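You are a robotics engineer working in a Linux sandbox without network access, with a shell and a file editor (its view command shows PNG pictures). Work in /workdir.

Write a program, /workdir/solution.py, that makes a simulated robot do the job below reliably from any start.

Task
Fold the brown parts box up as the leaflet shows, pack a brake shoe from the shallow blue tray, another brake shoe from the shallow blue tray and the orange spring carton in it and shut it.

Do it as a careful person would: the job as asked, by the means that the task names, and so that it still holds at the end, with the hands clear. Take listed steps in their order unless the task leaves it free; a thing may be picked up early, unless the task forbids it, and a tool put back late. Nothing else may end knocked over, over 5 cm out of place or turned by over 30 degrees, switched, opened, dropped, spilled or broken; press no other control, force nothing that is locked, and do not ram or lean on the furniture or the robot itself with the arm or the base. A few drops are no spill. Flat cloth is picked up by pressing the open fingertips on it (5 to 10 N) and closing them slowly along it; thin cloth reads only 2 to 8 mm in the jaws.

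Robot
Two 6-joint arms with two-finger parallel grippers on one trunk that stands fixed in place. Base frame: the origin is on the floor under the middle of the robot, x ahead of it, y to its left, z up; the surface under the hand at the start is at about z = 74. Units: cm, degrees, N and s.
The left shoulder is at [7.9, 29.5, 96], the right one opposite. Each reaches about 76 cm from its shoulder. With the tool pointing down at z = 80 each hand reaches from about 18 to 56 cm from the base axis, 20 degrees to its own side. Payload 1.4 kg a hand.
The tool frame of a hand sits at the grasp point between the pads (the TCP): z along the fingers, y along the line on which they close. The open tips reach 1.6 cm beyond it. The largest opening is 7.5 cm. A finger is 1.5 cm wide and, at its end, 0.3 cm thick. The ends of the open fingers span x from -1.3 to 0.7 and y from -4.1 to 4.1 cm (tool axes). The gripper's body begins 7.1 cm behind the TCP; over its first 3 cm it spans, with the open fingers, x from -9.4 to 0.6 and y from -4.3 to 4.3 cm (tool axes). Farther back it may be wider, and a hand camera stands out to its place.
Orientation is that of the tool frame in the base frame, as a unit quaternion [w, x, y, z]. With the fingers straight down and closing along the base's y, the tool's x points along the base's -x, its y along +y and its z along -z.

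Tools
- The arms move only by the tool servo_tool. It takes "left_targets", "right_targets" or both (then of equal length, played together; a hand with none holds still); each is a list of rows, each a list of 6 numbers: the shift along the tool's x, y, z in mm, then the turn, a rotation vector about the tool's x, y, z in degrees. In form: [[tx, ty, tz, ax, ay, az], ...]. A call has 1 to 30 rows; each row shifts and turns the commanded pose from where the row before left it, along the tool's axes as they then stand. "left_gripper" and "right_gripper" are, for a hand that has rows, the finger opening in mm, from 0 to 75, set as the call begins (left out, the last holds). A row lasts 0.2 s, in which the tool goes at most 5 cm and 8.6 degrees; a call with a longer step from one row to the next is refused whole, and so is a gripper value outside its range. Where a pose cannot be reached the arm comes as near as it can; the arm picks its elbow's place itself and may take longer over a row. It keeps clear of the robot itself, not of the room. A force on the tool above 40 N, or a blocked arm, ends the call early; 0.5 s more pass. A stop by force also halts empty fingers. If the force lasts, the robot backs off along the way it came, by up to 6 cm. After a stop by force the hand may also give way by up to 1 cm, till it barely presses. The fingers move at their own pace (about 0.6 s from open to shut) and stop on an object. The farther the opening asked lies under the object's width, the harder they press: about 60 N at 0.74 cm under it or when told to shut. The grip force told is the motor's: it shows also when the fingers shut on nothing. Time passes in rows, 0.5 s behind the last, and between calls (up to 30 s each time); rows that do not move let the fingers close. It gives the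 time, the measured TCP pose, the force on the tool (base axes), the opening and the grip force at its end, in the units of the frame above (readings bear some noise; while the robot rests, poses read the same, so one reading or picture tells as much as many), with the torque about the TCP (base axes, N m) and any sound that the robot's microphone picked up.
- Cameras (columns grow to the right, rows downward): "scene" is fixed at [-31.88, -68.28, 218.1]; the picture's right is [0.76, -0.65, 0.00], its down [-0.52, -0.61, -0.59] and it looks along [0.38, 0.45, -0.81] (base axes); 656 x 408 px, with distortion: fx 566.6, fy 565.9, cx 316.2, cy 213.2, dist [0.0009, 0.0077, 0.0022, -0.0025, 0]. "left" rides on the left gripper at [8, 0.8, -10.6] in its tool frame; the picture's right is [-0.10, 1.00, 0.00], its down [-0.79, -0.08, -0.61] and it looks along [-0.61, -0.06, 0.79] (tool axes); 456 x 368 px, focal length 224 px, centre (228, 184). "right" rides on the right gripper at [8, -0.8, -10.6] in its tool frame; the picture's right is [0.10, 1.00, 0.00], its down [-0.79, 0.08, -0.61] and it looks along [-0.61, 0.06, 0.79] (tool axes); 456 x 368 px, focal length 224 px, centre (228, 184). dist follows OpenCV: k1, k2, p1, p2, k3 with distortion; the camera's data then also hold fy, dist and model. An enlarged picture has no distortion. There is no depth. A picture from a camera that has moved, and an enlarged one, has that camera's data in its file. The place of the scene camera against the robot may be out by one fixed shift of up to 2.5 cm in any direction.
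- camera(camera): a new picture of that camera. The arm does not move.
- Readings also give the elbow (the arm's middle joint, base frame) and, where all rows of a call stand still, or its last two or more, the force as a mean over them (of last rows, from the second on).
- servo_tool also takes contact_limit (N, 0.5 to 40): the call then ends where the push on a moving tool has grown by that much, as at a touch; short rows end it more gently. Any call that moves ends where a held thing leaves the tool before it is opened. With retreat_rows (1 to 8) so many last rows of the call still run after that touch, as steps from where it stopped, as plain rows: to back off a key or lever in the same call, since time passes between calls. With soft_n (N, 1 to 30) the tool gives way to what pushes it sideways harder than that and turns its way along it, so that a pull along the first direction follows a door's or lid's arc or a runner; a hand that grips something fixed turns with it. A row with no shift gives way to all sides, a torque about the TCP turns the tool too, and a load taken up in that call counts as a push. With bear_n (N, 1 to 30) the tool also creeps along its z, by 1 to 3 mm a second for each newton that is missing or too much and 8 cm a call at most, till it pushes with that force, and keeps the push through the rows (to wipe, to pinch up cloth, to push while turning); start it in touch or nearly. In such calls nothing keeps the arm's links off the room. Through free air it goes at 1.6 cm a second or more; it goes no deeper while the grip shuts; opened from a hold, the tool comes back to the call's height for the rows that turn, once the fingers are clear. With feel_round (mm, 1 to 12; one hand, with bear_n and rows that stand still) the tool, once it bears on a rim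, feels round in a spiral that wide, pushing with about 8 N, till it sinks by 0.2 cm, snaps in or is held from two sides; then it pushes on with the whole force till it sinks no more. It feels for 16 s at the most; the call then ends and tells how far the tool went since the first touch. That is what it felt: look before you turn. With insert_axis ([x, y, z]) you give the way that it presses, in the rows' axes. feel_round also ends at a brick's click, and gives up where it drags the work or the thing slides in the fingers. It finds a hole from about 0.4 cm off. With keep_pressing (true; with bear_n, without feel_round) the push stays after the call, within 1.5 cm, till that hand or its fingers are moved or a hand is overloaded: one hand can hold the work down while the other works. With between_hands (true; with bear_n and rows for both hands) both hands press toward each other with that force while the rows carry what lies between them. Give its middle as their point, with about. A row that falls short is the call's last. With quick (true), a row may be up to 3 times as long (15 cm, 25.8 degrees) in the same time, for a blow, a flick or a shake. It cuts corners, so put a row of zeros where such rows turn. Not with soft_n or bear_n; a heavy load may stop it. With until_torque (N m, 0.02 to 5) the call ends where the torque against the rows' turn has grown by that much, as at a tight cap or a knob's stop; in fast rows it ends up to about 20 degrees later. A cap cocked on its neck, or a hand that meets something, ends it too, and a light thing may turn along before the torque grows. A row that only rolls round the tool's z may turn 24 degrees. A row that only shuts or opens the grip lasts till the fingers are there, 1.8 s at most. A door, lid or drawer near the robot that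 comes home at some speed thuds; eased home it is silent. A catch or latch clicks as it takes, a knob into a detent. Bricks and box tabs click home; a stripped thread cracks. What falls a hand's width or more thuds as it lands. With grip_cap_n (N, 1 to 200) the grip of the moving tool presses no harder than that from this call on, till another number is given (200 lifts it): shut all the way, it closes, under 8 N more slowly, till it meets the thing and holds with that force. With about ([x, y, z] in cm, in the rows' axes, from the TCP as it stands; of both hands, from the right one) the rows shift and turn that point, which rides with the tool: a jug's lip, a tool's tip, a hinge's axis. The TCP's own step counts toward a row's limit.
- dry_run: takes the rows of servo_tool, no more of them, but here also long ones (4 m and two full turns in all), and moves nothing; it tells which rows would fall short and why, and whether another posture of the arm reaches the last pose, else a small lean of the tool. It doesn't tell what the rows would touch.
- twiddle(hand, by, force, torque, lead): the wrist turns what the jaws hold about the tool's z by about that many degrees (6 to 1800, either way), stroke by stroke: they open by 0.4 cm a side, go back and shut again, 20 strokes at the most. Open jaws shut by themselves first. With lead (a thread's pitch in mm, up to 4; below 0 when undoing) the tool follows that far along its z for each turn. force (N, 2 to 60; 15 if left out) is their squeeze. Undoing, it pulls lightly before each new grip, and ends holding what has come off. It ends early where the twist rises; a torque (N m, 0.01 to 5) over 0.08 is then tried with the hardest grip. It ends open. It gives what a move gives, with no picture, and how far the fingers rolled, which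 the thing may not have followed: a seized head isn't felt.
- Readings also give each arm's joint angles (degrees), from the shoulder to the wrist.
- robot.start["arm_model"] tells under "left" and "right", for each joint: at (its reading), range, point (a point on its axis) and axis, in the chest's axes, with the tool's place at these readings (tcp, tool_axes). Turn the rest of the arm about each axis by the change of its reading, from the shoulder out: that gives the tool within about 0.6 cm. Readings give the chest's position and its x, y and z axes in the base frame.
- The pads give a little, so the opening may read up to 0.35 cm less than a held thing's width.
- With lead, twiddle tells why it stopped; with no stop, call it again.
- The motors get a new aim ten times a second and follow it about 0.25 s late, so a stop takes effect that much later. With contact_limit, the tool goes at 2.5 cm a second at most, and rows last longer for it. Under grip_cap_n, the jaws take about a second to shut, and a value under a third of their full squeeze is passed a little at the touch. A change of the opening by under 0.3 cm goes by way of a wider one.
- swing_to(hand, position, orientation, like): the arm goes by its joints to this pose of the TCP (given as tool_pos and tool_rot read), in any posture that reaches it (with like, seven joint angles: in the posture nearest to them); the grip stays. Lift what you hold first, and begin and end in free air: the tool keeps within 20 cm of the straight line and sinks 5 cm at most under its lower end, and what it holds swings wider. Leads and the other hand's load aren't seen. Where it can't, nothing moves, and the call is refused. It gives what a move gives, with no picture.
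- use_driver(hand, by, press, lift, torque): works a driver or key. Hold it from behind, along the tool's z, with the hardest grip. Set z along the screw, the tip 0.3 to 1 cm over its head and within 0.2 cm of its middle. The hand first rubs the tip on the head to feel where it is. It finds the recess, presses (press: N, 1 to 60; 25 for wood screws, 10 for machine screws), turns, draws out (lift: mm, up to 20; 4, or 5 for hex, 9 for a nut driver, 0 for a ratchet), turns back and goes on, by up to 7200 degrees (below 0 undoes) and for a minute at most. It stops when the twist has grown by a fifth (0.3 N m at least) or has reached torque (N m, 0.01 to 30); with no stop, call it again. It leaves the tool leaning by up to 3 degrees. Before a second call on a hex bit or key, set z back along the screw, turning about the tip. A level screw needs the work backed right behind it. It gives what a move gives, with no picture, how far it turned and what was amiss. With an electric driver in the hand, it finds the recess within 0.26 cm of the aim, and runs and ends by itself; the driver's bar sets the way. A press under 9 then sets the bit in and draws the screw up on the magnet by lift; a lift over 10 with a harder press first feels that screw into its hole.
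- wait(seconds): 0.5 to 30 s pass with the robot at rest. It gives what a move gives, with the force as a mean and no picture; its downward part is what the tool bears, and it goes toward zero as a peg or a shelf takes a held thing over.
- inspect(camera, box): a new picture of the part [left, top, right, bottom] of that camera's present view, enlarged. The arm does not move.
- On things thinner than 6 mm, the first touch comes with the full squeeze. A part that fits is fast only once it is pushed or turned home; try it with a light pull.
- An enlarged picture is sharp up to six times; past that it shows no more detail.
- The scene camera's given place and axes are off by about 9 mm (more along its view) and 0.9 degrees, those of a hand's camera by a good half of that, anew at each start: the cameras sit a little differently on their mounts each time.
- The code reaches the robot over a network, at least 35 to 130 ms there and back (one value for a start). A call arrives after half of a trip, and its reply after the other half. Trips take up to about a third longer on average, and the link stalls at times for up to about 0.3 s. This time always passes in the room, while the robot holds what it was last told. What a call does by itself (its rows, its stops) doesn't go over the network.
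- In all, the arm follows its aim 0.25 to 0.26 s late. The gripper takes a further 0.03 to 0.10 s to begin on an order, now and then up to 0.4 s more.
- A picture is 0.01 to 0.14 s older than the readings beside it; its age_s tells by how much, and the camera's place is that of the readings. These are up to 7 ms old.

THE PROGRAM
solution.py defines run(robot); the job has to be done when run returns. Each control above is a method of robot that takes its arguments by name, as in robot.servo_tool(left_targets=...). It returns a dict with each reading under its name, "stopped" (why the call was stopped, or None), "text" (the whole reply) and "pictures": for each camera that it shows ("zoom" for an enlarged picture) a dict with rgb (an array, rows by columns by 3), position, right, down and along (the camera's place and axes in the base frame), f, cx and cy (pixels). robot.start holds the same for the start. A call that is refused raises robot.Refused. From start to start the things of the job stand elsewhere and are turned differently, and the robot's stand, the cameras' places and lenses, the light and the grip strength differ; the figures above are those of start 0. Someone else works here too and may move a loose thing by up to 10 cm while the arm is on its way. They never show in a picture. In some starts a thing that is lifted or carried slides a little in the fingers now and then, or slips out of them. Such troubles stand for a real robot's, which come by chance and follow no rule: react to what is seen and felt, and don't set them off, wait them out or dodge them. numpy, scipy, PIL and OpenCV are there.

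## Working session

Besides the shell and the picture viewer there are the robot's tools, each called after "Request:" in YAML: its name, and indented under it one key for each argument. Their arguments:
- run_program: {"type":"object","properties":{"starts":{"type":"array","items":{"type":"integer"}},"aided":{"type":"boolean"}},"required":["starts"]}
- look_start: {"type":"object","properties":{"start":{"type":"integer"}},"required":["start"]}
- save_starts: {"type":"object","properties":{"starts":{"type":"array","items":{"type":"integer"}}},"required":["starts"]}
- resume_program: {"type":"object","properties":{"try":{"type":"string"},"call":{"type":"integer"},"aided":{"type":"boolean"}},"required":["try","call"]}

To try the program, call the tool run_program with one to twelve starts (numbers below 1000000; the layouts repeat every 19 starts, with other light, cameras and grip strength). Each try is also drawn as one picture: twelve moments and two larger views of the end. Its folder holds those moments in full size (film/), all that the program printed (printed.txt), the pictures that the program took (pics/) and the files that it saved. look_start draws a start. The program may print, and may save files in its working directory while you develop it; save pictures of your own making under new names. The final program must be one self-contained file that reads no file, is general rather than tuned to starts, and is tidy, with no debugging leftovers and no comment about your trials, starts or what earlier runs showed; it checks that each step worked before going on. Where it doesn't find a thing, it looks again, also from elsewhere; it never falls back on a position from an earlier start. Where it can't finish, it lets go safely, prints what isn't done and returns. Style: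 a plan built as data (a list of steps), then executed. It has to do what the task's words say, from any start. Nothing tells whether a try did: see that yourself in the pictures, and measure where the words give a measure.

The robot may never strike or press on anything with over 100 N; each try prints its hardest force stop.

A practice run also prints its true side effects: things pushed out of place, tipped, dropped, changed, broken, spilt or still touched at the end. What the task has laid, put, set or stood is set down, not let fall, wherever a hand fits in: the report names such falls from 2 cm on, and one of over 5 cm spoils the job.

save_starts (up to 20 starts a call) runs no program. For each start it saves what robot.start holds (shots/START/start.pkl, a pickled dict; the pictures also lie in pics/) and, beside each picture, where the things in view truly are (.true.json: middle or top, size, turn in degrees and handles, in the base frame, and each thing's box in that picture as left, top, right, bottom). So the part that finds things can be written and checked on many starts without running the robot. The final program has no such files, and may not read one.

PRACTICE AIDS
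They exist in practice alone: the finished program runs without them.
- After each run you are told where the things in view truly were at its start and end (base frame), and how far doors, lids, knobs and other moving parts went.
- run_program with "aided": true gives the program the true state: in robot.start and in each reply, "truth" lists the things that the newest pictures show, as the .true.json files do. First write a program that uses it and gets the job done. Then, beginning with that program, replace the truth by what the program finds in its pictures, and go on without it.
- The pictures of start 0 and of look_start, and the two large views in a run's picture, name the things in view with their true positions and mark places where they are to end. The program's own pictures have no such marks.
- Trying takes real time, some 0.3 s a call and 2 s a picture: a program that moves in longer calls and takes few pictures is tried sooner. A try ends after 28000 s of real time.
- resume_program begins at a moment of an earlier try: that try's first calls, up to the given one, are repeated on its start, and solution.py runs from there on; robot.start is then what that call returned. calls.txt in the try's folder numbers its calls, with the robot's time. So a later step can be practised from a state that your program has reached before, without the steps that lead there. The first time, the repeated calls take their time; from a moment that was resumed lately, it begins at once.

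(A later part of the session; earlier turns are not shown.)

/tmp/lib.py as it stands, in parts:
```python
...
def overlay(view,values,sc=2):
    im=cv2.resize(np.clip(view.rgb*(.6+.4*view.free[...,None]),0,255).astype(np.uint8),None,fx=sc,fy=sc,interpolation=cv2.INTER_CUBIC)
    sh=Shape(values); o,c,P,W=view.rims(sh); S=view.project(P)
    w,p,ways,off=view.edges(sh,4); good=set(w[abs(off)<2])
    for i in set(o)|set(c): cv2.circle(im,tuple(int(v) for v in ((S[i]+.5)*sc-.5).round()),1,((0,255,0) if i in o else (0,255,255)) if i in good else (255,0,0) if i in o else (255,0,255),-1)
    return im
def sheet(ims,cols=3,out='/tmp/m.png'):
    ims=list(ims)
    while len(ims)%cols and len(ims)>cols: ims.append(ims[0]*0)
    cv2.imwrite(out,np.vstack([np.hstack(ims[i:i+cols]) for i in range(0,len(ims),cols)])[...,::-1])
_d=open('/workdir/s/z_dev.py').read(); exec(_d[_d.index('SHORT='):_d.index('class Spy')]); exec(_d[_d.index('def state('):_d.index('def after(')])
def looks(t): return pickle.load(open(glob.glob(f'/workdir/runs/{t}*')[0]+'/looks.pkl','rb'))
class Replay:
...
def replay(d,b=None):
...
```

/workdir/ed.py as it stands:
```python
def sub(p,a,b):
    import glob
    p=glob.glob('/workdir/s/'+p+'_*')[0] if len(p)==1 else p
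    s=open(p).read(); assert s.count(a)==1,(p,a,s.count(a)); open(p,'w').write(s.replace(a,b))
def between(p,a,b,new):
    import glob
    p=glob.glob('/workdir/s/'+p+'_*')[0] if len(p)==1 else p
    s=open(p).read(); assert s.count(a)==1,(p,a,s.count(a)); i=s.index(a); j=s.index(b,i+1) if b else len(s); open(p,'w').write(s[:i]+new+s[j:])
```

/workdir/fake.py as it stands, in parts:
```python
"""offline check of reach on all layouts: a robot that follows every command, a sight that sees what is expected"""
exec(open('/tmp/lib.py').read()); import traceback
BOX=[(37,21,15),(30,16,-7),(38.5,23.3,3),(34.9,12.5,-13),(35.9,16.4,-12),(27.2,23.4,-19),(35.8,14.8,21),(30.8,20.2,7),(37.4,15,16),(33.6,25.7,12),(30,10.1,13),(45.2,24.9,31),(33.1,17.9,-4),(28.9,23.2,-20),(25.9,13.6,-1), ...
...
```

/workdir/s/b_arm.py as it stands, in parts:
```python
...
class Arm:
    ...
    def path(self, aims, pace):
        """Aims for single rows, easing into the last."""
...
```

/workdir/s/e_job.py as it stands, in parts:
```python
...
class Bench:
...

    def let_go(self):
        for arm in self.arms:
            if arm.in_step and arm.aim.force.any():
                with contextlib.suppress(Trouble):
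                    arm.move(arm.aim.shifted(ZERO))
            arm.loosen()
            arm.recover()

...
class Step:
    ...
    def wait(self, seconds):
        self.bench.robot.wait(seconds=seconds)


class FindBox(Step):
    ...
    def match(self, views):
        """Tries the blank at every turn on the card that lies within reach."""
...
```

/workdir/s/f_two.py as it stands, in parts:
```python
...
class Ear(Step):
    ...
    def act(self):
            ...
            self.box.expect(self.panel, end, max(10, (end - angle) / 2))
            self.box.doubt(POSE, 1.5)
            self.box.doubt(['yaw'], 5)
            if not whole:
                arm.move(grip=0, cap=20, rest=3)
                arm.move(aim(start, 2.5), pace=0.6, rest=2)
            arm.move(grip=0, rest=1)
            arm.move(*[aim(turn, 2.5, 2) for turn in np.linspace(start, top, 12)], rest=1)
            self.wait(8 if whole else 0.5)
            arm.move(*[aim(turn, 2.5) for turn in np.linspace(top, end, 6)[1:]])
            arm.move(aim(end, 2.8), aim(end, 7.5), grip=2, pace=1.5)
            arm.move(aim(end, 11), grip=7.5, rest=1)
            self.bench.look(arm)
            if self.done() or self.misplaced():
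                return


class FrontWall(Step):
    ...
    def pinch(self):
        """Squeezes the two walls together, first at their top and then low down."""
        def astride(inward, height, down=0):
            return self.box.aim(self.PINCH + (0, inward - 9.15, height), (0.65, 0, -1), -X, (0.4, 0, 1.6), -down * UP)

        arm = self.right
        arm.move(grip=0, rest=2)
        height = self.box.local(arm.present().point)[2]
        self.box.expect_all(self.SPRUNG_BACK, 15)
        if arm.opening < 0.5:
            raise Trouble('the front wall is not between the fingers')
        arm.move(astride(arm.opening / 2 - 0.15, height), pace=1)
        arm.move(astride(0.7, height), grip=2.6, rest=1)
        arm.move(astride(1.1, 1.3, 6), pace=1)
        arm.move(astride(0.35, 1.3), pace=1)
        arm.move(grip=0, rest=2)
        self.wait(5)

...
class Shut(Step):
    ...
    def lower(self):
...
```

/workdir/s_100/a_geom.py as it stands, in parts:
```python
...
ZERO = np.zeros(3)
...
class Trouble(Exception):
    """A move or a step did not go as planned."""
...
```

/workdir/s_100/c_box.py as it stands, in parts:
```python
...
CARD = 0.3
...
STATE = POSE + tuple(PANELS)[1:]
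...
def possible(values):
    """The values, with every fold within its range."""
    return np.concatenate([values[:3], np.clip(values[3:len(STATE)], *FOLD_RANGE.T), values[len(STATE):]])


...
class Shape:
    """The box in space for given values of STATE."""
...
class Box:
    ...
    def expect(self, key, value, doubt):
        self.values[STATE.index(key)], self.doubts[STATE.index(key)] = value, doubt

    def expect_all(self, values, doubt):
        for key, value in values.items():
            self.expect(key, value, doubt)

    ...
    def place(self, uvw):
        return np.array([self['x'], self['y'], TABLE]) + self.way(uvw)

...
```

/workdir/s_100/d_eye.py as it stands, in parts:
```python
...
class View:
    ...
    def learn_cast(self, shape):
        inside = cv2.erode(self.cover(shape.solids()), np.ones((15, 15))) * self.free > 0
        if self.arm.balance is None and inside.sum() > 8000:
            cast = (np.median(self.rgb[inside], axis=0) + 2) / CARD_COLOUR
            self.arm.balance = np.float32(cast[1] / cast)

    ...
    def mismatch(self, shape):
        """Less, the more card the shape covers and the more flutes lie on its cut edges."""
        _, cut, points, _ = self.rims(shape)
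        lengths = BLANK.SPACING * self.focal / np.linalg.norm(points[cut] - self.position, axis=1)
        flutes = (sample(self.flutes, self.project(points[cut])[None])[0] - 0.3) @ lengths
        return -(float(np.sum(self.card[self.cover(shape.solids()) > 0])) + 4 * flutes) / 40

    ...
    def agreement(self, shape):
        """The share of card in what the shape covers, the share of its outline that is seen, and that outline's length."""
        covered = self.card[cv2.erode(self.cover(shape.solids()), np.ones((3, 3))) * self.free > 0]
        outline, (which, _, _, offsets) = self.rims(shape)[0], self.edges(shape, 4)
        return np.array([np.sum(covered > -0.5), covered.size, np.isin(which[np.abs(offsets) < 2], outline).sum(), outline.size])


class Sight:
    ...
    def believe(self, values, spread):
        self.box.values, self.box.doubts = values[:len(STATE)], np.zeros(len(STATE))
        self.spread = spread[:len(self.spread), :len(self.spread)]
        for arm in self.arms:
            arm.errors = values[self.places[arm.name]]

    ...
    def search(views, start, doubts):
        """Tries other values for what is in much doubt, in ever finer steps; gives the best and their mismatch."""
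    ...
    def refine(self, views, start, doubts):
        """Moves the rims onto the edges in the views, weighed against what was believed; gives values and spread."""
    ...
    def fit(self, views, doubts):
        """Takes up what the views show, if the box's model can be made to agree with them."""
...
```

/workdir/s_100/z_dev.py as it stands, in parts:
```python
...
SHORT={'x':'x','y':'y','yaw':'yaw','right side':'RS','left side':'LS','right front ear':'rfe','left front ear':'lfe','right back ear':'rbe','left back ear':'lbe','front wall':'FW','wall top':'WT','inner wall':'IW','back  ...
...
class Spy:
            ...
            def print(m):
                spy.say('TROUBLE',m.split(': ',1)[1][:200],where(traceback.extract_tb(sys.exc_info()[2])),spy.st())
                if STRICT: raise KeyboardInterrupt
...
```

```bash
cd /workdir && cat s/c_box.py s/d_eye.py
```

```text
# ---------------------------------------------------------------- the box

def mirrored(points):
    return [(-u, v) for u, v in points[::-1]]


def symmetric(points):
    return points + mirrored(points)


# The blank's frame: u toward the right side, v toward the lid, w up from the table.
CARD = 0.3
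SIDE = [(9.65, -8.83), (14.75, -8.83), (14.75, 8.83), (9.65, 8.83)]
FRONT_EAR = [(9.97, -8.83), (9.97, -14.74), (13.55, -14.74), (14.55, -12.78), (14.55, -8.83)]
BACK_EAR = [(14.55, 8.83), (14.55, 12.63), (13.55, 14.6), (9.97, 14.6), (9.97, 8.83)]
WING = [(9.25, 14.88), (10.08, 15.05), (10.93, 15.63), (11.78, 16.56), (12.63, 17.88),
        (13.48, 19.58), (13.48, 29.2), (9.25, 30.85)]
SLOT = [(3.48, -8.72), (7.13, -8.72), (7.13, -8.25), (3.48, -8.25)]


class Panel(NamedTuple):
    parent: str
    crease: tuple  # the middle of its crease
    out: tuple     # the way from the crease to its free edge
    outline: list


PANELS = {
    'base': Panel('', (0, 0), (0, 0), symmetric([(9.65, -9.15), (9.65, 9.15)])),
    'right side': Panel('base', (9.65, 0), (1, 0), SIDE),
    'left side': Panel('base', (-9.65, 0), (-1, 0), mirrored(SIDE)),
    'right front ear': Panel('right side', (12.26, -8.83), (0, -1), FRONT_EAR),
    'left front ear': Panel('left side', (-12.26, -8.83), (0, -1), mirrored(FRONT_EAR)),
    'right back ear': Panel('right side', (12.26, 8.83), (0, 1), BACK_EAR),
    'left back ear': Panel('left side', (-12.26, 8.83), (0, 1), mirrored(BACK_EAR)),
    'front wall': Panel('base', (0, -9.15), (0, -1), symmetric([(9.8, -14.26), (9.8, -9.65), (9.65, -9.15)])),
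    'wall top': Panel('front wall', (0, -14.26), (0, -1), symmetric([(9.35, -14.93), (9.35, -14.26)])),
    'inner wall': Panel('wall top', (0, -14.93), (0, -1), symmetric(
        [(3.55, -19.77), (3.75, -20.07), (6.85, -20.07), (7.05, -19.77), (9.05, -19.77), (9.35, -14.93)])),
    'back wall': Panel('base', (0, 9.15), (0, 1), symmetric([(9.65, 9.15), (9.65, 14.26)])),
    'lid': Panel('back wall', (0, 14.26), (0, 1), symmetric([(9.25, 14.26), (9.25, 31.58)])),
    'right lid wing': Panel('lid', (9.25, 22.9), (1, 0), WING),
    'left lid wing': Panel('lid', (-9.25, 22.9), (-1, 0), mirrored(WING)),
    'lid flap': Panel('lid', (0, 31.58), (0, 1), symmetric([(8.7, 31.58), (7.55, 35.8)])),
}
POSE = ('x', 'y', 'yaw')
STATE = POSE + tuple(PANELS)[1:]
FOLD_RANGE = np.array([(-50 if 'ear' in name else -1, {'wall top': 96, 'inner wall': 126, 'lid': 97}.get(name, 91))
                       for name in STATE[3:]])
SET = 0.59  # the share of its deepest fold that a crease keeps when it was held there


def possible(values):
    """The values, with every fold within its range."""
    return np.concatenate([values[:3], np.clip(values[3:len(STATE)], *FOLD_RANGE.T), values[len(STATE):]])


def lineage(name):
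    return [name] + lineage(PANELS[name].parent) if name else []


class Blank:
    """The flat blank as a map of its panels, and points along their rims."""
    SCALE, CORNER, SPACING = 25, np.array([-15.2, -20.6]), 0.5

    def __init__(self):
        self.map = np.full((57 * self.SCALE, 31 * self.SCALE), 255, np.uint8)
        shapes = [(index, panel.outline, index) for index, panel in enumerate(PANELS.values())]
        shapes += [(0, SLOT, 255), (0, mirrored(SLOT), 255)]
        for _, outline, label in shapes:
            corners = ((np.array(outline) - self.CORNER) * self.SCALE - 0.5) * 16
            cv2.fillPoly(self.map, [corners.astype(np.int32)], label, shift=4)
        rims = []
        for index, outline, _ in shapes:
            for start, end in zip(np.array(outline), np.roll(outline, -1, axis=0)):
                count = int(np.linalg.norm(end - start) / self.SPACING)
                for share in (np.arange(count) + 0.5) / max(count, 1):
                    point = np.append(start + (end - start) * share, CARD / 2)
                    out = np.cross(np.append(unit(end - start), 0), UP)
                    rims.append((index, point, -out if self.panel_at(point + 0.1 * out) == index else out))
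        self.owner, self.points, self.outs = map(np.array, zip(*rims))
        self.cut = self.panel_at(self.points + 0.1 * self.outs) == 255
        self.moves = np.array([[key in POSE or key in lineage(name) for key in STATE] for name in PANELS])[self.owner]
        self.solids = [np.array([(u, v, w) for u, v in panel.outline for w in (0, CARD)]) for panel in PANELS.values()]

    def panel_at(self, points):
        cells = np.clip((points[..., :2] - self.CORNER) * self.SCALE, 0, np.array(self.map.shape[::-1]) - 1).astype(int)
        return self.map[cells[..., 1], cells[..., 0]]


BLANK = Blank()


class Shape:
    """The box in space for given values of STATE."""

    def __init__(self, values):
        placed = {'base': (rot(UP, values[2]), np.array([values[0], values[1], TABLE]))}
        hinges = [(UP, placed['base'][1])]
        for name, angle in zip(STATE[3:], values[3:]):
            panel = PANELS[name]
            turn, shift = placed[panel.parent]
            axis, pivot = np.array([panel.out[1], -panel.out[0], 0.0]), np.array([*panel.crease, CARD / 2])
            folded = turn @ from_rotvec(axis * angle)
            placed[name] = folded, shift + (turn - folded) @ pivot
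            hinges.append((turn @ axis, shift + turn @ pivot))
        self.turns, self.shifts = map(np.array, zip(*placed.values()))
        self.axes, self.pivots = map(np.array, zip(*hinges))
        turns = self.turns[BLANK.owner]
        self.points = np.einsum('nij,nj->ni', turns, BLANK.points) + self.shifts[BLANK.owner]
        self.outs, self.normals = np.einsum('nij,nj->ni', turns, BLANK.outs), turns[:, :, 2]

    def solids(self):
        return [solid @ turn.T + shift for solid, turn, shift in zip(BLANK.solids, self.turns, self.shifts)]

    def reach(self, origin, rays):
        """How far each ray gets before it meets a panel, as a multiple of its length."""
        starts = np.einsum('pji,pj->pi', self.turns, origin - self.shifts)[:, None]
        ways = rays @ self.turns
        lengths = (CARD / 2 - starts[..., 2]) / (ways[..., 2] + 1e-9)
        met = BLANK.panel_at(starts + ways * lengths[..., None]) == np.arange(len(PANELS))[:, None]
        return np.where(met & (lengths > 0), lengths, np.inf).min(axis=0)

    def slopes(self, which, gradients):
        """How far the rim points `which` move along their `gradients` for a change in each value."""
        turning = np.cross(self.points[which], gradients) @ self.axes.T - gradients @ np.cross(self.axes, self.pivots).T
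        return np.column_stack([gradients[:, :2], np.radians(turning)]) * BLANK.moves[which]


class Box:
    """Where the box is believed to lie, how far each crease is folded, and what may have changed since the last look."""

    def __init__(self):
        self.values = np.zeros(len(STATE))
        self.doubts = np.zeros(len(STATE))
        self.loose = np.ones(len(STATE))

    def __getitem__(self, key):
        return self.values[STATE.index(key)]

    def expect(self, key, value, doubt):
        self.values[STATE.index(key)], self.doubts[STATE.index(key)] = value, doubt

    def expect_all(self, values, doubt):
        for key, value in values.items():
            self.expect(key, value, doubt)

    def doubt(self, keys, doubt):
        self.expect_all({key: self[key] for key in keys}, doubt)

    def lock(self, angles):
        for key, angle in angles.items():
            self.values[STATE.index(key)], self.loose[STATE.index(key)] = angle, 0

    def height(self):
        return Shape(self.values).points[:, 2].max() - TABLE

    def way(self, uvw):
        return rot(UP, self['yaw']) @ np.asarray(uvw, float)

    def place(self, uvw):
        return np.array([self['x'], self['y'], TABLE]) + self.way(uvw)

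    def local(self, point):
        return rot(UP, -self['yaw']) @ (point - self.place(ZERO))

    def aim(self, uvw, z, x, at=TIP, force=ZERO):
        return Aim(self.place(uvw), axes_from(self.way(z), self.way(x)), np.asarray(at, float), self.way(force))


# ---------------------------------------------------------------- seeing

CAMERA_MOUNT = {'left': ((7.97, 0.785, -10.68), (-28.47, -31.37, 91.78)),
                'right': ((7.95, -0.786, -10.71), (-30.56, -27.71, 81.11))}
CARD_COLOUR = (1.195, 1, 0.737)
JOINT_SCATTER = np.array([0.08, 0.08, 0.1, 0.2, 0.2, 0.2])  # degrees that the arm's model leaves open


def sample(picture, spots):
    """The picture's values at `spots` (rows by columns by 2), and zero outside it."""
    return cv2.remap(picture, spots.astype(np.float32), None, cv2.INTER_LINEAR) if spots.size else spots[..., 0]


class View:
    """A new picture of a hand's camera, or of a `part` of it, and what its pixels show."""

    def __init__(self, arm, part=None, clutter=()):
        reply = arm.robot.inspect(camera=arm.name, box=part) if part else arm.robot.camera(camera=arm.name)
        picture = reply['pictures']['zoom' if part else arm.name]
        offset, turn = CAMERA_MOUNT[arm.name]
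        axes = from_rotvec(rotvec(np.column_stack([picture[key] for key in ('right', 'down', 'along')]))) @ from_rotvec(turn).T
        arm.read = picture['position'] - axes @ offset, axes
        self.arm, self.joints, self.clutter = arm, arm.joints(arm.aim), clutter
        self.focal, self.centre = picture['f'], np.array([picture['cx'], picture['cy']]) - 0.5
        self.rgb = cv2.GaussianBlur(np.asarray(picture['rgb'], np.float32), (0, 0), 0.7)
        self.size = self.rgb.shape[:2]
        self.place(arm.errors)

    def pose(self, errors):
        position, axes = self.arm.pose_at(self.joints, errors)
        offset, turn = CAMERA_MOUNT[self.arm.name]
        return position + axes @ (offset + errors[9:12]), axes @ from_rotvec(errors[12:]) @ from_rotvec(turn)

    def place(self, errors):
        self.position, self.axes = self.pose(errors)

    def sway(self):
        """The camera's shift and turn for a change in each of the arm's errors."""
        position, axes = self.pose(self.arm.errors)
        poses = [self.pose(self.arm.errors + change) for change in 0.01 * np.eye(15)]
        return 100 * np.array([[*(p - position), *np.radians(rotvec(a @ axes.T))] for p, a in poses]).T

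    def project(self, points):
        seen = (points - self.position) @ self.axes
        return seen[..., :2] / np.maximum(seen[..., 2:], 1.0) * self.focal + self.centre

    def rays(self, spots):
        return (spots - self.centre) / self.focal @ self.axes[:, :2].T + self.axes[:, 2]

    def on_level(self, spots, height):
        rays = self.rays(spots)
        return self.position + rays * (height - self.position[2]) / np.minimum(rays[..., 2:], -0.01)

    def slopes(self, points, ways):
        """How far the points' pictures move along `ways` as the points move, and as the arm's errors change."""
        seen = (points - self.position) @ self.axes
        tilt = -np.sum(ways * seen[:, :2], axis=1) / seen[:, 2]
        gradients = np.column_stack([ways, tilt]) @ self.axes.T * self.focal / seen[:, 2:]
        return gradients, -np.column_stack([gradients, np.cross(points - self.position, gradients)]) @ self.sway

    def cover(self, solids):
        mask = np.zeros(self.size, np.uint8)
        for solid in solids:
            if ((solid - self.position) @ self.axes[:, 2]).max() > 1:
                cv2.fillConvexPoly(mask, cv2.convexHull((self.project(solid) * 16).astype(np.int32)), 1, shift=4)
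        return mask

    def free(self):
        """1 where neither the robot nor the solids of `clutter` are in the way."""
        solids = list(self.clutter)
        for arm in (self.arm, self.arm.other):
            position, axes = arm.pose_at(arm.joints(arm.aim), arm.errors)
            parts = [(FINGER + Y * arm.opening / 2) * (1, side, 1) for side in (1, -1)] + [PALM - 0.9 * UP] + arm.load
            if arm is not self.arm:
                parts += [WRIST, CAMERA]
                joints = Chain(arm.side, arm.joints()).points
                solids += [np.vstack([CUBE * 5 + a, CUBE * 5 + b]) for a, b in zip(joints[2:4], joints[3:5])]
            solids += [position + part @ axes.T for part in parts]
        hidden = self.cover(solids)
        for height in (SHELF[2], SHELF[3] + 4):
            points = self.on_level(np.indices(self.size[::-1]).T, min(height, self.position[2]))
            hidden[(points[..., 0] < SHELF[0] + 2) & (np.abs(points[..., 1]) < SHELF[1] + 4)] = 1
        return 1 - cv2.dilate(hidden, np.ones((11, 11))).astype(np.float32)

    def colours(self):
        """Red, green and blue without the camera's cast; till that is known from the card, the gripper counts as grey."""
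        body = self.rgb[-45:-10, 170:290].mean(axis=(0, 1)) + 2
        return cv2.split((self.rgb + 2) * (body[1] / body if self.arm.balance is None else self.arm.balance))

    def learn_cast(self, shape):
        inside = cv2.erode(self.cover(shape.solids()), np.ones((15, 15))) * self.free > 0
        if self.arm.balance is None and inside.sum() > 8000:
            cast = (np.median(self.rgb[inside], axis=0) + 2) / CARD_COLOUR
            self.arm.balance = np.float32(cast[1] / cast)

    def tint(self):
        """How much a pixel leans to red rather than blue, and to green rather than either."""
        red, green, blue = np.log(self.colours)
        return red - blue, green - (red + blue) / 2

    def card(self):
        """From 1 for card to -1 for anything else, and 0 where the robot is in the way."""
        warm, green = self.tint
        off_hue = np.abs(green - 0.11 * warm) - 0.07 - 0.09 * warm
        typical = np.median(np.append(warm[(warm > 0.33) & (off_hue < 0) & (self.free > 0)], [0.46] * 500))
        return np.clip(np.minimum((warm - min(typical, 0.58) + 0.17) / 0.11, -off_hue / 0.04), -1, 1) * self.free

    def flutes(self):
        """Up to 1 on the dark flutes that show in the card's cut edges."""
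        dark = cv2.morphologyEx(np.log(self.colours[0] + 10), cv2.MORPH_BLACKHAT, np.ones((7, 7)))
        near_card = cv2.dilate(self.card, np.ones((5, 5))) > 0
        return np.tanh(cv2.GaussianBlur(dark * near_card * self.free, (0, 0), 1.2) / 0.3)

    def rims(self, shape):
        """The rim points that make the box's outline and those whose cut edge shows: numbers, places, ways out."""
        sight = self.position - shape.points
        distance = np.linalg.norm(sight, axis=1)
        facing, flat = (np.sum(sight * way, axis=1) / distance for way in (shape.outs, shape.normals))
        points = shape.points + shape.normals * (np.sign(flat) * (facing < 0) * CARD / 2)[:, None]
        spots = self.project(points)
        ways = (self.project(points + 0.1 * np.cross(shape.normals, shape.outs)) - spots) @ [[0, 1], [-1, 0]]
        ways *= (np.sign(flat) / (np.linalg.norm(ways, axis=1) + 1e-9))[:, None]
        seen = np.flatnonzero((sample(self.free, spots[None])[0] > 0.99) & (sight @ self.axes[:, 2] < -5))
        beyond = [shape.reach(self.position, self.rays(spots[seen] + gap * ways[seen])) for gap in (1.5, 4)]
        cut = seen[BLANK.cut[seen] & (facing * CARD * self.focal / distance > 1.2)[seen]]
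        cut = cut[(points[cut, 2] > TABLE + 1) & (shape.reach(self.position, -sight[cut]) > 1 - 0.3 / distance[cut])]
        return seen[np.isinf(beyond).all(axis=0)], cut, points, ways

    def mismatch(self, shape):
        """Less, the more card the shape covers and the more flutes lie on its cut edges."""
        _, cut, points, _ = self.rims(shape)
        lengths = BLANK.SPACING * self.focal / np.linalg.norm(points[cut] - self.position, axis=1)
        flutes = (sample(self.flutes, self.project(points[cut])[None])[0] - 0.3) @ lengths
        return -(float(np.sum(self.card[self.cover(shape.solids()) > 0])) + 4 * flutes) / 40

    def edges(self, shape, span):
        """Seeks the rims up to `span` pixels from where they should be: their numbers, places, ways out and offsets."""
        outline, cut, points, ways = self.rims(shape)
        steps = np.arange(-span, span + 1.0)

        def across(picture, which, offsets):
            return sample(picture, self.project(points[which])[:, None] + ways[which, None] * offsets[..., None])

        fall = sum(across(self.card, outline, steps - gap) - across(self.card, outline, steps + gap)
                   for gap in (0.5, 1.5, 2.5, 3.5)) / 8
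        best = np.argmax(fall - 0.2 * (steps / span) ** 2, axis=1)
        brown = across(self.colours[0] - 1.08 * self.colours[2], outline, steps[best, None] + np.arange(-3, 4))
        share = np.clip((brown - brown[:, -1:]) / np.maximum(brown[:, :1] - brown[:, -1:], 3), -0.2, 1.2)
        sharp = np.take_along_axis(fall, best[:, None], 1)[:, 0] > 0.6
        offsets = (steps[best] - 3.5 + share.sum(axis=1))[sharp]

        cut = np.setdiff1d(cut, outline)
        dark = across(self.flutes, cut, steps) - 0.2 * (steps / span) ** 2
        nearby = steps[np.argmax(dark, axis=1), None] + np.arange(-2, 3)
        weights = across(self.flutes, cut, nearby) ** 4 + 1e-9
        fluted = dark.max(axis=1, initial=0) > 0.35
        which = np.concatenate([outline[sharp], cut[fluted]])
        return which, points[which], ways[which], np.append(offsets, np.average(nearby, 1, weights)[fluted])

    def agreement(self, shape):
        """The share of card in what the shape covers, the share of its outline that is seen, and that outline's length."""
        covered = self.card[cv2.erode(self.cover(shape.solids()), np.ones((3, 3))) * self.free > 0]
        outline, (which, _, _, offsets) = self.rims(shape)[0], self.edges(shape, 4)
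        return np.array([np.sum(covered > -0.5), covered.size, np.isin(which[np.abs(offsets) < 2], outline).sum(), outline.size])


class Sight:
    """Fits the box, and at first also the arms' errors, to what the hands' cameras show."""
    ARM_DOUBTS = np.array([0.45] * 3 + [2.2] * 3 + [0.4, 0.4, 0.25] + [0.5] * 3 + [0.35, 0.35, 1.0])

    def __init__(self, box, arms):
        self.box, self.arms = box, arms
        self.places = {arm.name: len(STATE) + 15 * index + np.arange(15) for index, arm in enumerate(arms)}
        self.spread = np.diag(np.concatenate([box.doubts, self.ARM_DOUBTS, self.ARM_DOUBTS]) ** 2)

    def belief(self):
        return np.concatenate([self.box.values] + [arm.errors for arm in self.arms])

    def believe(self, values, spread):
        self.box.values, self.box.doubts = values[:len(STATE)], np.zeros(len(STATE))
        self.spread = spread[:len(self.spread), :len(self.spread)]
        for arm in self.arms:
            arm.errors = values[self.places[arm.name]]

    def settle(self):
        """Takes the arms' errors as known from now on."""
        self.spread[len(STATE):] = self.spread[:, len(STATE):] = 0

    def fingertips(self, arm):
        """Finds how the camera sits on the hand from where the open fingertips show in front of the card."""
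        view = View(arm, [114, 92, 342, 276])
        position, axes = arm.pose_at(view.joints, arm.errors)
        points, offsets = [], []
        for side in (1, -1):
            points += [position + axes @ (0.61, side * (arm.opening / 2 + 0.15), 1.5)] * 2
            spot = view.project(points[-1])
            finger = view.cover([position + (FINGER + Y * arm.opening / 2) * (1, side, 1) @ axes.T])
            near = cv2.getRectSubPix(view.rgb.max(axis=2), (201, 201), tuple(spot.round()))
            likeness = cv2.matchTemplate(np.log(near + 5), cv2.getRectSubPix(np.float32(finger), (61, 61), tuple(spot.round())),
                                         cv2.TM_CCOEFF_NORMED)
            least, _, (left, top), _ = cv2.minMaxLoc(likeness)
            window = near[top + 10:top + 51, left + 15:left + 46]
            dark = np.uint8(window < np.percentile(window, (3, 70)).mean())
            rows, columns = np.nonzero(cv2.morphologyEx(dark, cv2.MORPH_OPEN, np.ones((3, 3))))
            if least > -0.74 or not rows.size or rows.min() == 0:
                raise Trouble(f'the {arm.name} fingertips do not show')
            offsets += list(spot.round() - spot + (left - 85 + columns[rows < rows.min() + 4].mean(), top - 90 + rows.min()))
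        slopes = np.zeros((4, len(self.spread)))
        slopes[:, self.places[arm.name][9:]] = view.slopes(np.array(points), np.vstack([np.eye(2)] * 2))[1][:, 9:]
        gain = self.spread @ slopes.T @ np.linalg.inv(slopes @ self.spread @ slopes.T + 0.8 ** 2 * np.eye(4))
        self.believe(self.belief() + gain @ offsets, self.spread - gain @ slopes @ self.spread)

    @staticmethod
    def search(views, start, doubts):
        """Tries other values for what is in much doubt, in ever finer steps; gives the best and their mismatch."""
        def cost(values):
            shape = Shape(values)
            return sum(view.mismatch(shape) for view in views) + np.log1p(((values - start) / (doubts + 0.01)) ** 2).sum()

        best, least = start, cost(start)
        moves = [(index, step * (1, 1, 3)[index], 2) for step in (4, 2, 1, 0.5) for index in range(3) if step < doubts[0]]
        folds = [(index, 4, int(doubts[index] * 0.6)) for index in range(3, len(STATE)) if doubts[index] > 5]
        for index, step, count in moves + folds + moves[-6:]:
            for values in best + np.outer(np.arange(-count, count + 1) * step, np.eye(len(STATE))[index]):
                mismatch = cost(values) if possible(values)[index] == values[index] else least
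                if mismatch < least:
                    best, least = values, mismatch
        return best, least

    def refine(self, views, start, doubts):
        """Moves the rims onto the edges in the views, weighed against what was believed; gives values and spread."""
        size = len(self.spread)
        prior = np.append(self.belief(), np.zeros(6 * len(views)))
        spread = np.diag(np.concatenate([doubts, np.zeros(30), *[JOINT_SCATTER] * len(views)]) ** 2)
        loose = np.append(self.box.loose, np.ones(30))
        spread[:size, :size] += self.spread * np.outer(loose, loose)
        values = np.concatenate([start, prior[len(STATE):]])
        for span in (30, 20, 12, 8, 5, 4, 4, 0):
            for index, view in enumerate(views):
                view.place(values[self.places[view.arm.name]] + np.append(values[size + 6 * index:][:6], np.zeros(9)))
            if not span:
                break
            shape, normal, pull = Shape(values), 0, 0
            for index, view in enumerate(views):
                which, points, ways, offsets = view.edges(shape, span)
                gradients, by_errors = view.slopes(points, ways)
                slopes = np.zeros((len(which), len(prior)))
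                slopes[:, :len(STATE)] = shape.slopes(which, gradients)
                slopes[:, self.places[view.arm.name]] = by_errors
                slopes[:, size + 6 * index:size + 6 * index + 6] = by_errors[:, :6]
                weighed = slopes.T / (2 + 2 * (5 * offsets / span) ** 2)
                normal, pull = normal + weighed @ slopes, pull + weighed @ (offsets + slopes @ (values - prior))
            narrowed = np.linalg.solve(np.eye(len(prior)) + spread @ normal, spread)
            values = possible(prior + narrowed @ pull)
        return values, narrowed

    def fit(self, views, doubts):
        """Takes up what the views show, if the box's model can be made to agree with them."""
        values, spread = self.refine(views, self.search(views, self.box.values, doubts)[0], doubts)
        card, covered, found, outline = sum(view.agreement(Shape(values)) for view in views)
        agrees = card > 0.9 * covered and found > 0.6 * outline and found > 25
        if agrees:
            self.believe(values, spread)
            for view in views:
                view.learn_cast(Shape(values))
        return agrees
```

```bash
cd /workdir && cat > /tmp/v1.py <<'EOF'
exec(open('/tmp/lib.py').read())
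L=looks('101_start112'); ims=[]
for d in L:
    if d['n'] in (263,266,305):
        b,V=replay(d); print(d['n'],b.box.values,d['doubts'],d['truth'],sep='\n'); b.sight.fit(V,d['doubts']); print(b.box.values,b.box.doubts)
        ims+=[cv2.resize(overlay(v,b.box.values),None,fx=.65,fy=.65,interpolation=cv2.INTER_AREA) for v in V]
sheet(ims,2)
EOF
python3 /tmp/v1.py
```

```text
263
[38.49 23.24 -0.22 85.19 84.07 86.49 48.   85.07 86.05  0.1   0.47 19.42  0.06  0.01  0.4  -0.41 -0.25]
[ 0.6  0.6  2.   1.5  1.5  1.5 40.   1.5  1.5  0.3  0.3  1.5  0.3  0.3  0.3  0.3  0.3]
[39.   23.4  -2.01 85.9  79.1  85.9  16.5  86.4  86.2   0.1  -0.5  20.3  -0.   -0.    0.3   0.1   0.  ]
[38.33 23.46 -1.79 85.26 78.82 85.75 47.9  84.28 84.73  0.14  0.46 17.63  0.25 -0.06  0.4  -0.41 -0.33] [0. 0. 0. 0. 0. 0. 0. 0. 0. 0. 0. 0. 0. 0. 0. 0. 0.]
266
[38.33 23.46 -1.79 85.26 78.82 85.75 47.9  84.28 84.73  0.14  0.46 17.63  0.25 -0.06  0.4  -0.41 -0.33]
[0.6 0.6 2.  1.5 1.5 1.5 1.5 1.5 1.5 0.3 0.3 1.5 0.3 0.3 0.3 0.3 0.3]
[39.   23.4  -1.98 85.9  79.1  85.9  16.5  86.4  86.2   0.1  -0.5  20.3  -0.   -0.    0.3   0.1   0.  ]
[38.39 23.5  -1.72 85.35 78.77 85.46 43.45 84.4  84.69  0.12  0.5  18.35  0.28 -0.09  0.38 -0.42 -0.39] [0. 0. 0. 0. 0. 0. 0. 0. 0. 0. 0. 0. 0. 0. 0. 0. 0.]
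305
[38.31 23.41 -1.69 85.92 77.94 86.39 89.57 86.33 86.88 52.   35.   70.    0.34 -0.04  0.37 -0.28 -0.4 ]
[ 0.6  0.6  2.   1.5  1.5 15.  15.   1.5  1.5 37.5 37.5 37.5  0.3  0.3  0.3  0.3  0.3]
[39.7  30.2  -4.42 85.2  76.4  86.3  76.   86.3  86.1  49.6   1.4  38.6   0.   -0.    0.3   0.1   0.  ]
[ 39.13  29.25  -4.34  86.61  77.64  75.69  56.25  87.44  86.72  32.93  -1.   126.    -0.73  -0.51   0.11   0.03  -0.67] [0. 0. 0. 0. 0. 0. 0. 0. 0. 0. 0. 0. 0. 0. 0. 0. 0.]
```

View /tmp/m.png

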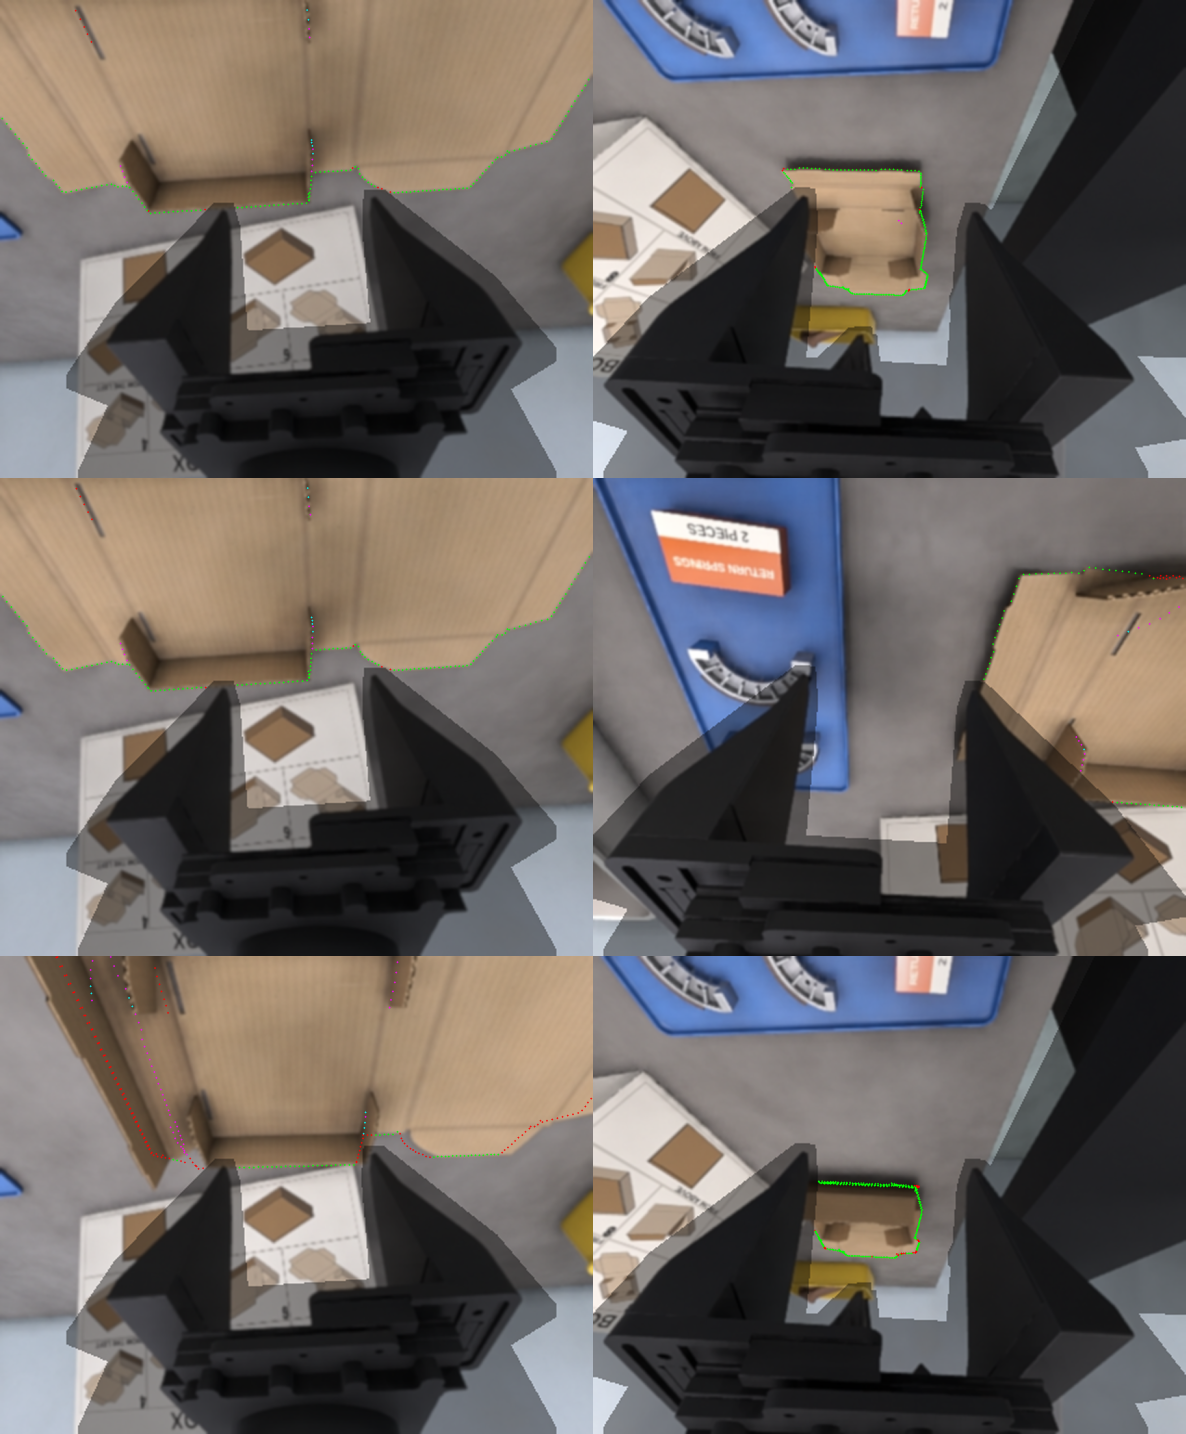

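```bash
cd /workdir && grep -n "sight.fit\|\.fit(" s/[a-y]_*.py; cat > /tmp/v2.py <<'EOF'
exec(open('/tmp/lib.py').read())
L=looks('101_start112'); ims=[]
def tryfit(b,V,doubts,tag,d,rep=1):
    st=b.box.values
    g,c=b.sight.search(V,st,doubts)
    v,s=b.sight.refine(V,g,doubts); a=sum(x.agreement(Shape(v)) for x in V)
    print('  ',tag,(v[:17]-d['truth'])[[0,1,2,5,6,9,10,11]].round(1),'q%.2f %.2f %d'%(a[0]/a[1],a[2]/a[3],a[2]),'m%.0f'%sum(x.mismatch(Shape(v)) for x in V))
    for x in V: x.place(x.arm.errors)
for d in L:
    if d['n']==277:
        b,V=replay(d); b.box.expect('left front ear',30,40); D=d['doubts'].copy(); D[6]=40; print(277); tryfit(b,V,D,'wide',d)
    if d['n'] in (305,341,380,451) and d['doubts'][0]<5:
        b,V=replay(d); print(d['n'],b.box.values[[5,6,9,10,11]],d['doubts'][[5,6,9,10,11]]); D=d['doubts'].copy(); W=np.maximum(D,[6,6,15,*(1+9*(abs(b.box.values[3:])>8))])
        tryfit(b,V,D,'narrow',d); tryfit(b,V,W,'wide',d)
        if d['n']<400:
            b.box.values[9:12]=44,0,60; D[9:12]=W[9:12]=40,1,40
            tryfit(b,V,D,'narrow2',d); tryfit(b,V,W,'wide2',d)
EOF
python3 /tmp/v2.py
```

```text
s/e_job.py:23:            if self.sight.fit(views, np.maximum(self.box.doubts, doubts) * self.box.loose):
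s/e_job.py:135:        return self.bench.sight.fit(views, doubts)
277
   wide [-0.5  0.1  0.3  0.4 -0.1 -0.   0.8 -1.9] q1.00 0.90 154 m-1040
305 [86.39 89.57 52.   35.   70.  ] [15.  15.  37.5 37.5 37.5]
   narrow [ -0.6  -0.9   0.1 -10.6 -19.8 -16.7  -2.4  87.4] q1.00 0.67 361 m-1470
   wide [ -0.5  -2.1  -0.   -6.1   1.9 -15.7  -2.4  31.4] q0.94 0.64 325 m-1420
   narrow2 [ -0.6  -2.8   0.4   4.7 -27.4  -3.6  -1.4  70.2] q0.99 0.53 248 m-1501
   wide2 [ -0.5   0.2   0.3 -12.5  -1.9  -2.1  -1.4   1.7] q0.99 0.92 389 m-1551
341 [78.09 60.89 52.   35.   70.  ] [ 1.5  1.5 37.5 37.5 37.5]
   narrow [ -0.3  -2.2   0.6  -7.4 -15.5 -14.1  -2.5  84.7] q0.99 0.63 318 m-1484
   wide [ -0.2  -1.    0.3  -0.8 -22.1 -16.8  -2.5  72. ] q0.99 0.67 358 m-1462
   narrow2 [ -0.4  -2.4   0.3  -7.  -15.1 -15.6  -2.5  79.6] q0.99 0.70 382 m-1484
   wide2 [ -0.5   0.2   0.3 -10.  -30.4  -1.7  -1.4   1.6] q0.99 0.91 391 m-1529
380 [79.15 65.88 52.   35.   70.  ] [ 1.5  1.5 37.5 37.5 37.5]
   narrow [ -0.5  -3.    0.5  -5.3 -10.7 -10.9  81.   11. ] q0.98 0.57 287 m-1493
   wide [ -0.4   0.2   0.3  -7.8 -39.7 -17.5  -2.5  81.7] q1.00 0.72 367 m-1466
   narrow2 [ -0.4  -1.2   0.6  -6.6 -14.3 -15.5  -2.3  26.9] q0.98 0.68 344 m-1504
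   wide2 [ -0.6   0.2   0.1  -9.2 -19.1  -2.3  -1.5   2. ] q1.00 0.90 389 m-1557
451 [78.98 59.48 52.   35.   70.  ] [ 1.5  1.5 15.  15.  15. ]
   narrow [ -0.5   0.3   0.4  -6.  -23.8 -11.8  -5.4  15.3] q1.00 0.93 460 m-1917
   wide [ -0.6   0.3   0.5  -4.2 -14.6 -10.5  16.    3.6] q1.00 0.94 471 m-1923
```

```bash
cd /workdir && cat runs/100_*/log.txt runs/09[0-9]_*/log.txt | grep -a "  look" | sed 's/.*q[0-9.]*,\([0-9.]*\),\([0-9]*\)/\1 \2/' | python3 -c "
import sys,numpy as np
a=np.array([list(map(float,l.split())) for l in sys.stdin]); print(len(a),np.histogram(a[:,0],[0,.6,.65,.7,.75,.8,.85,.9,1.01])[0])"; grep -a "  look" runs/100_*/log.txt | grep -a "q[0-9.]*,0.\(6\|7[0-4]\)" | cut -c6-170; grep -ac "LOOK FAILED" runs/100_*/log.txt
```

```text
2308 [   0    2   14   11   42  140  325 1774]
100_start100/log.txt:[336]   look [38.3 22.8  4.5] e[ 0.1 -0.5 -0.5] LS=84(-4) lfe=80(-10) FW=89 WT=59 IW=122 q1.00,0.66,42
100_start101/log.txt:[319]   look [38.4 23.2  4.3] e[-0.2 -1.  -1.3] LS=83(-5) rfe=83(-7) lfe=79(-11) FW=90 WT=58 IW=121 q1.00,0.72,46
100_start102/log.txt:[469]   look [34.6 14.8 -2.8] e[ 0.3 -0.2 -0.3] IW=96(+4) BW=23(-15) LID=22(+21) flap=52 q0.99,0.69,323
100_start104/log.txt:[208]   look [37.8 22.3  0.2] e[-0.9 -0.1 -0.4] q1.00,0.70,108
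100_start105/log.txt:[365]   look [38.3 22.8  4.1] e[-1.2 -0.3 -0.5] LS=84(-4) lfe=80(-10) FW=90 WT=59 IW=122 q1.00,0.71,40
100_start107/log.txt:[351]   look [38.3 23.2  4.9] e[ 0.2 -0.6 -0.4] LS=84(-4) lfe=80(-10) FW=89 WT=59 IW=122 q1.00,0.68,41
100_start108/log.txt:[348]   look [38.4 23.5  5.5] e[ 1.2 -0.5 -0.7] LS=83(-5) lfe=80(-10) FW=90 WT=58 IW=122 q1.00,0.69,48
100_start96/log.txt:[330]   look [37.7 22.7  4.2] e[ 0.4 -0.  -0.1] LS=84(-4) lfe=80(-10) FW=90 WT=58 IW=122 q1.00,0.68,43
100_start98/log.txt:[320]   look [38.1 22.6  4. ] e[-1.  -0.2 -0.6] LS=84(-4) lfe=80(-10) FW=90 WT=59 IW=122 q1.00,0.70,42
100_start99/log.txt:[326]   look [38.3 23.3  2.7] e[-0.8  0.4  0.6] LS=84(-4) lfe=81(-9) FW=89 WT=59 IW=122 q1.00,0.67,44
runs/100_start100/log.txt:0
runs/100_start101/log.txt:0
runs/100_start102/log.txt:0
runs/100_start104/log.txt:2
runs/100_start105/log.txt:2
runs/100_start107/log.txt:0
runs/100_start108/log.txt:0
runs/100_start109/log.txt:8
runs/100_start112/log.txt:0
runs/100_start96/log.txt:1
runs/100_start98/log.txt:0
runs/100_start99/log.txt:0
```

```bash
cd /workdir && cat > /tmp/e3.py <<'EOF'
import sys; sys.path.insert(0,'/workdir')
from ed import *
between('d','    def fit(self, views, doubts):',None,'''    def fit(self, views, doubts):
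        """Takes up what the views show, if the model can be made to agree; starts anew while much outline is missing."""
        start, best, chance = self.box.values, None, np.random.default_rng(0)
        for _ in range(7):
            values, spread = self.refine(views, self.search(views, start, doubts)[0], doubts)
            card, covered, found, outline = sum(view.agreement(Shape(values)) for view in views)
            if card > 0.9 * covered and found > max(25, (best[0] + 0.05 if best else 0.6) * outline):
                best = found / outline, values, spread
            if outline - found < max(0.22 * outline, 50):
                break
            start = possible(self.box.values + np.append(ZERO, chance.normal(0, 0.6 * doubts[3:] * (doubts[3:] > 10))))
            doubts = np.append(np.maximum(doubts[:3], (5, 5, 10)), doubts[3:])
        if best:
            self.believe(*best[1:])
            for view in views:
                view.learn_cast(Shape(self.box.values))
        return bool(best)
''')
sub('e','''    def let_go(self):
        for arm in self.arms:
''','''    def let_go(self):
        for arm in sorted(self.arms, key=lambda arm: arm.pinning):
''')
sub('f','''        self.box.expect_all(self.SPRUNG_BACK, 15)
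        if arm.opening < 0.5:
            raise Trouble('the front wall is not between the fingers')
''','''        if arm.opening < 0.5:
            raise Trouble('the front wall is not between the fingers')
        self.box.expect_all(self.SPRUNG_BACK, 15)
''')
sub('f','''            self.wait(8 if whole else 0.5)
''','''            self.wait(8 if whole else 0.5)
            if arm.opening < CARD / 3:
                self.box.expect(self.panel, 30, 40)
''')
EOF
python3 /tmp/e3.py; cat > /tmp/v3.py <<'EOF'
exec(open('/tmp/lib.py').read())
import re
for f in sorted(glob.glob('runs/10[01]_*/log.txt')+glob.glob('runs/09[0-9]_*/log.txt'))[int(sys.argv[1])::2]:
    ns=set()
    for l in open(f):
        m=re.match(r'\[(\d+)\]   (look|LOOK).*q[\d.]+,([\d.]+),(\d+)',l)
        if m and 0<float(m[3])<.78 and int(m[4])*(1/float(m[3])-1)>50: ns.add(int(m[1]))
    if not ns: continue
    t=f.split('/')[1]
    for d in pickle.load(open(f.replace('log.txt','looks.pkl'),'rb')):
        if d['n'] in ns and 'doubts' in d:
            ns.discard(d['n'])
            try: b,V=replay(d)
            except Exception as e: print(t,e); continue
            t0=time.time(); ok=b.sight.fit(V,np.array(d['doubts'],float)); e=b.box.values-d['truth']; a=sum(x.agreement(Shape(b.box.values)) for x in V)
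            old=[l for l in open(f) if l.startswith('[%d]'%d['n']) and 'ook' in l.lower()][-1]
            print(t,d['n'],ok,e[:3].round(1),*['%s%+.0f'%(SHORT[k],x) for k,x,fr in zip(STATE[3:],e[3:],d['fresh'][3:]) if abs(x)>5 and fr],'q%.2f %d %.0fs'%(a[2]/a[3],a[2],time.time()-t0),'OLD','FAIL'*('FAIL' in old),old[old.index('e['):].strip()[:110],flush=True)
EOF
(python3 /tmp/v3.py 0 & python3 /tmp/v3.py 1; wait) 2>&1 | cut -c1-220
python3 - <<'EOF'
import pickle,glob,numpy as np
o=[]
for f in glob.glob('/workdir/runs/100_*/trace.pkl'):
    for d in pickle.load(open(f,'rb')):
        if d['where'].startswith('act:1190'): o+=[a[3] for a in d['arms'] if a[0]]
print(np.sort(o))
print([a[3] for d in pickle.load(open('/workdir/runs/101_start112/trace.pkl','rb')) for a in d['arms'] if a[0] and a[3]<.15])
EOF
```

```text
Traceback (most recent call last):
  File "/tmp/v3.py", line 17, in <module>
    print(t,d['n'],ok,e[:3].round(1),*['%s%+.0f'%(SHORT[k],x) for k,x,fr in zip(STATE[3:],e[3:],d['fresh'][3:]) if abs(x)>5 and fr],'q%.2f %d %.0fs'%(a[2]/a[3],a[2],time.time()-t0),'OLD','FAIL'*('FAIL' in old),old[old.in
                                                                                                                                                                                                                      ~~~~~~
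ValueError: substring not found
Traceback (most recent call last):
  File "/tmp/v3.py", line 17, in <module>
    print(t,d['n'],ok,e[:3].round(1),*['%s%+.0f'%(SHORT[k],x) for k,x,fr in zip(STATE[3:],e[3:],d['fresh'][3:]) if abs(x)>5 and fr],'q%.2f %d %.0fs'%(a[2]/a[3],a[2],time.time()-t0),'OLD','FAIL'*('FAIL' in old),old[old.in
                                                                                                                                                                                                                      ~~~~~~
ValueError: substring not found
[0.17 0.17 0.17 0.17 0.18 0.18 0.18 0.18 0.19 0.19 0.19 0.19 0.19 0.19
 0.19 0.19 0.19 0.19 0.19 0.19 0.2  0.2  0.2  0.2  0.2  0.2  0.2  0.2
 0.2  0.2  0.21 0.21 0.21 0.21 0.21 0.21 0.21 0.21 0.21 0.21 0.21 0.21
 0.21 0.21 0.21 0.21 0.21 0.21 0.21 0.22 0.22 0.22 0.22 0.22 0.22 0.22
 0.22 0.22 0.22 0.22 0.23 0.23 0.23 0.23 0.23 0.23 0.23 0.23 0.24 0.24
 0.24 0.24 0.25 0.27 0.27]
[0.01, 0.01, 0.01, 0.01, 0.01, 0.01, 0.01, 0.01, 0.01, 0.01, 0.0, 0.0, 0.01, 0.01, 0.0, 0.0, 0.01, 0.01, 0.0, 0.0, 0.0, 0.0, 0.0, 0.01]
```

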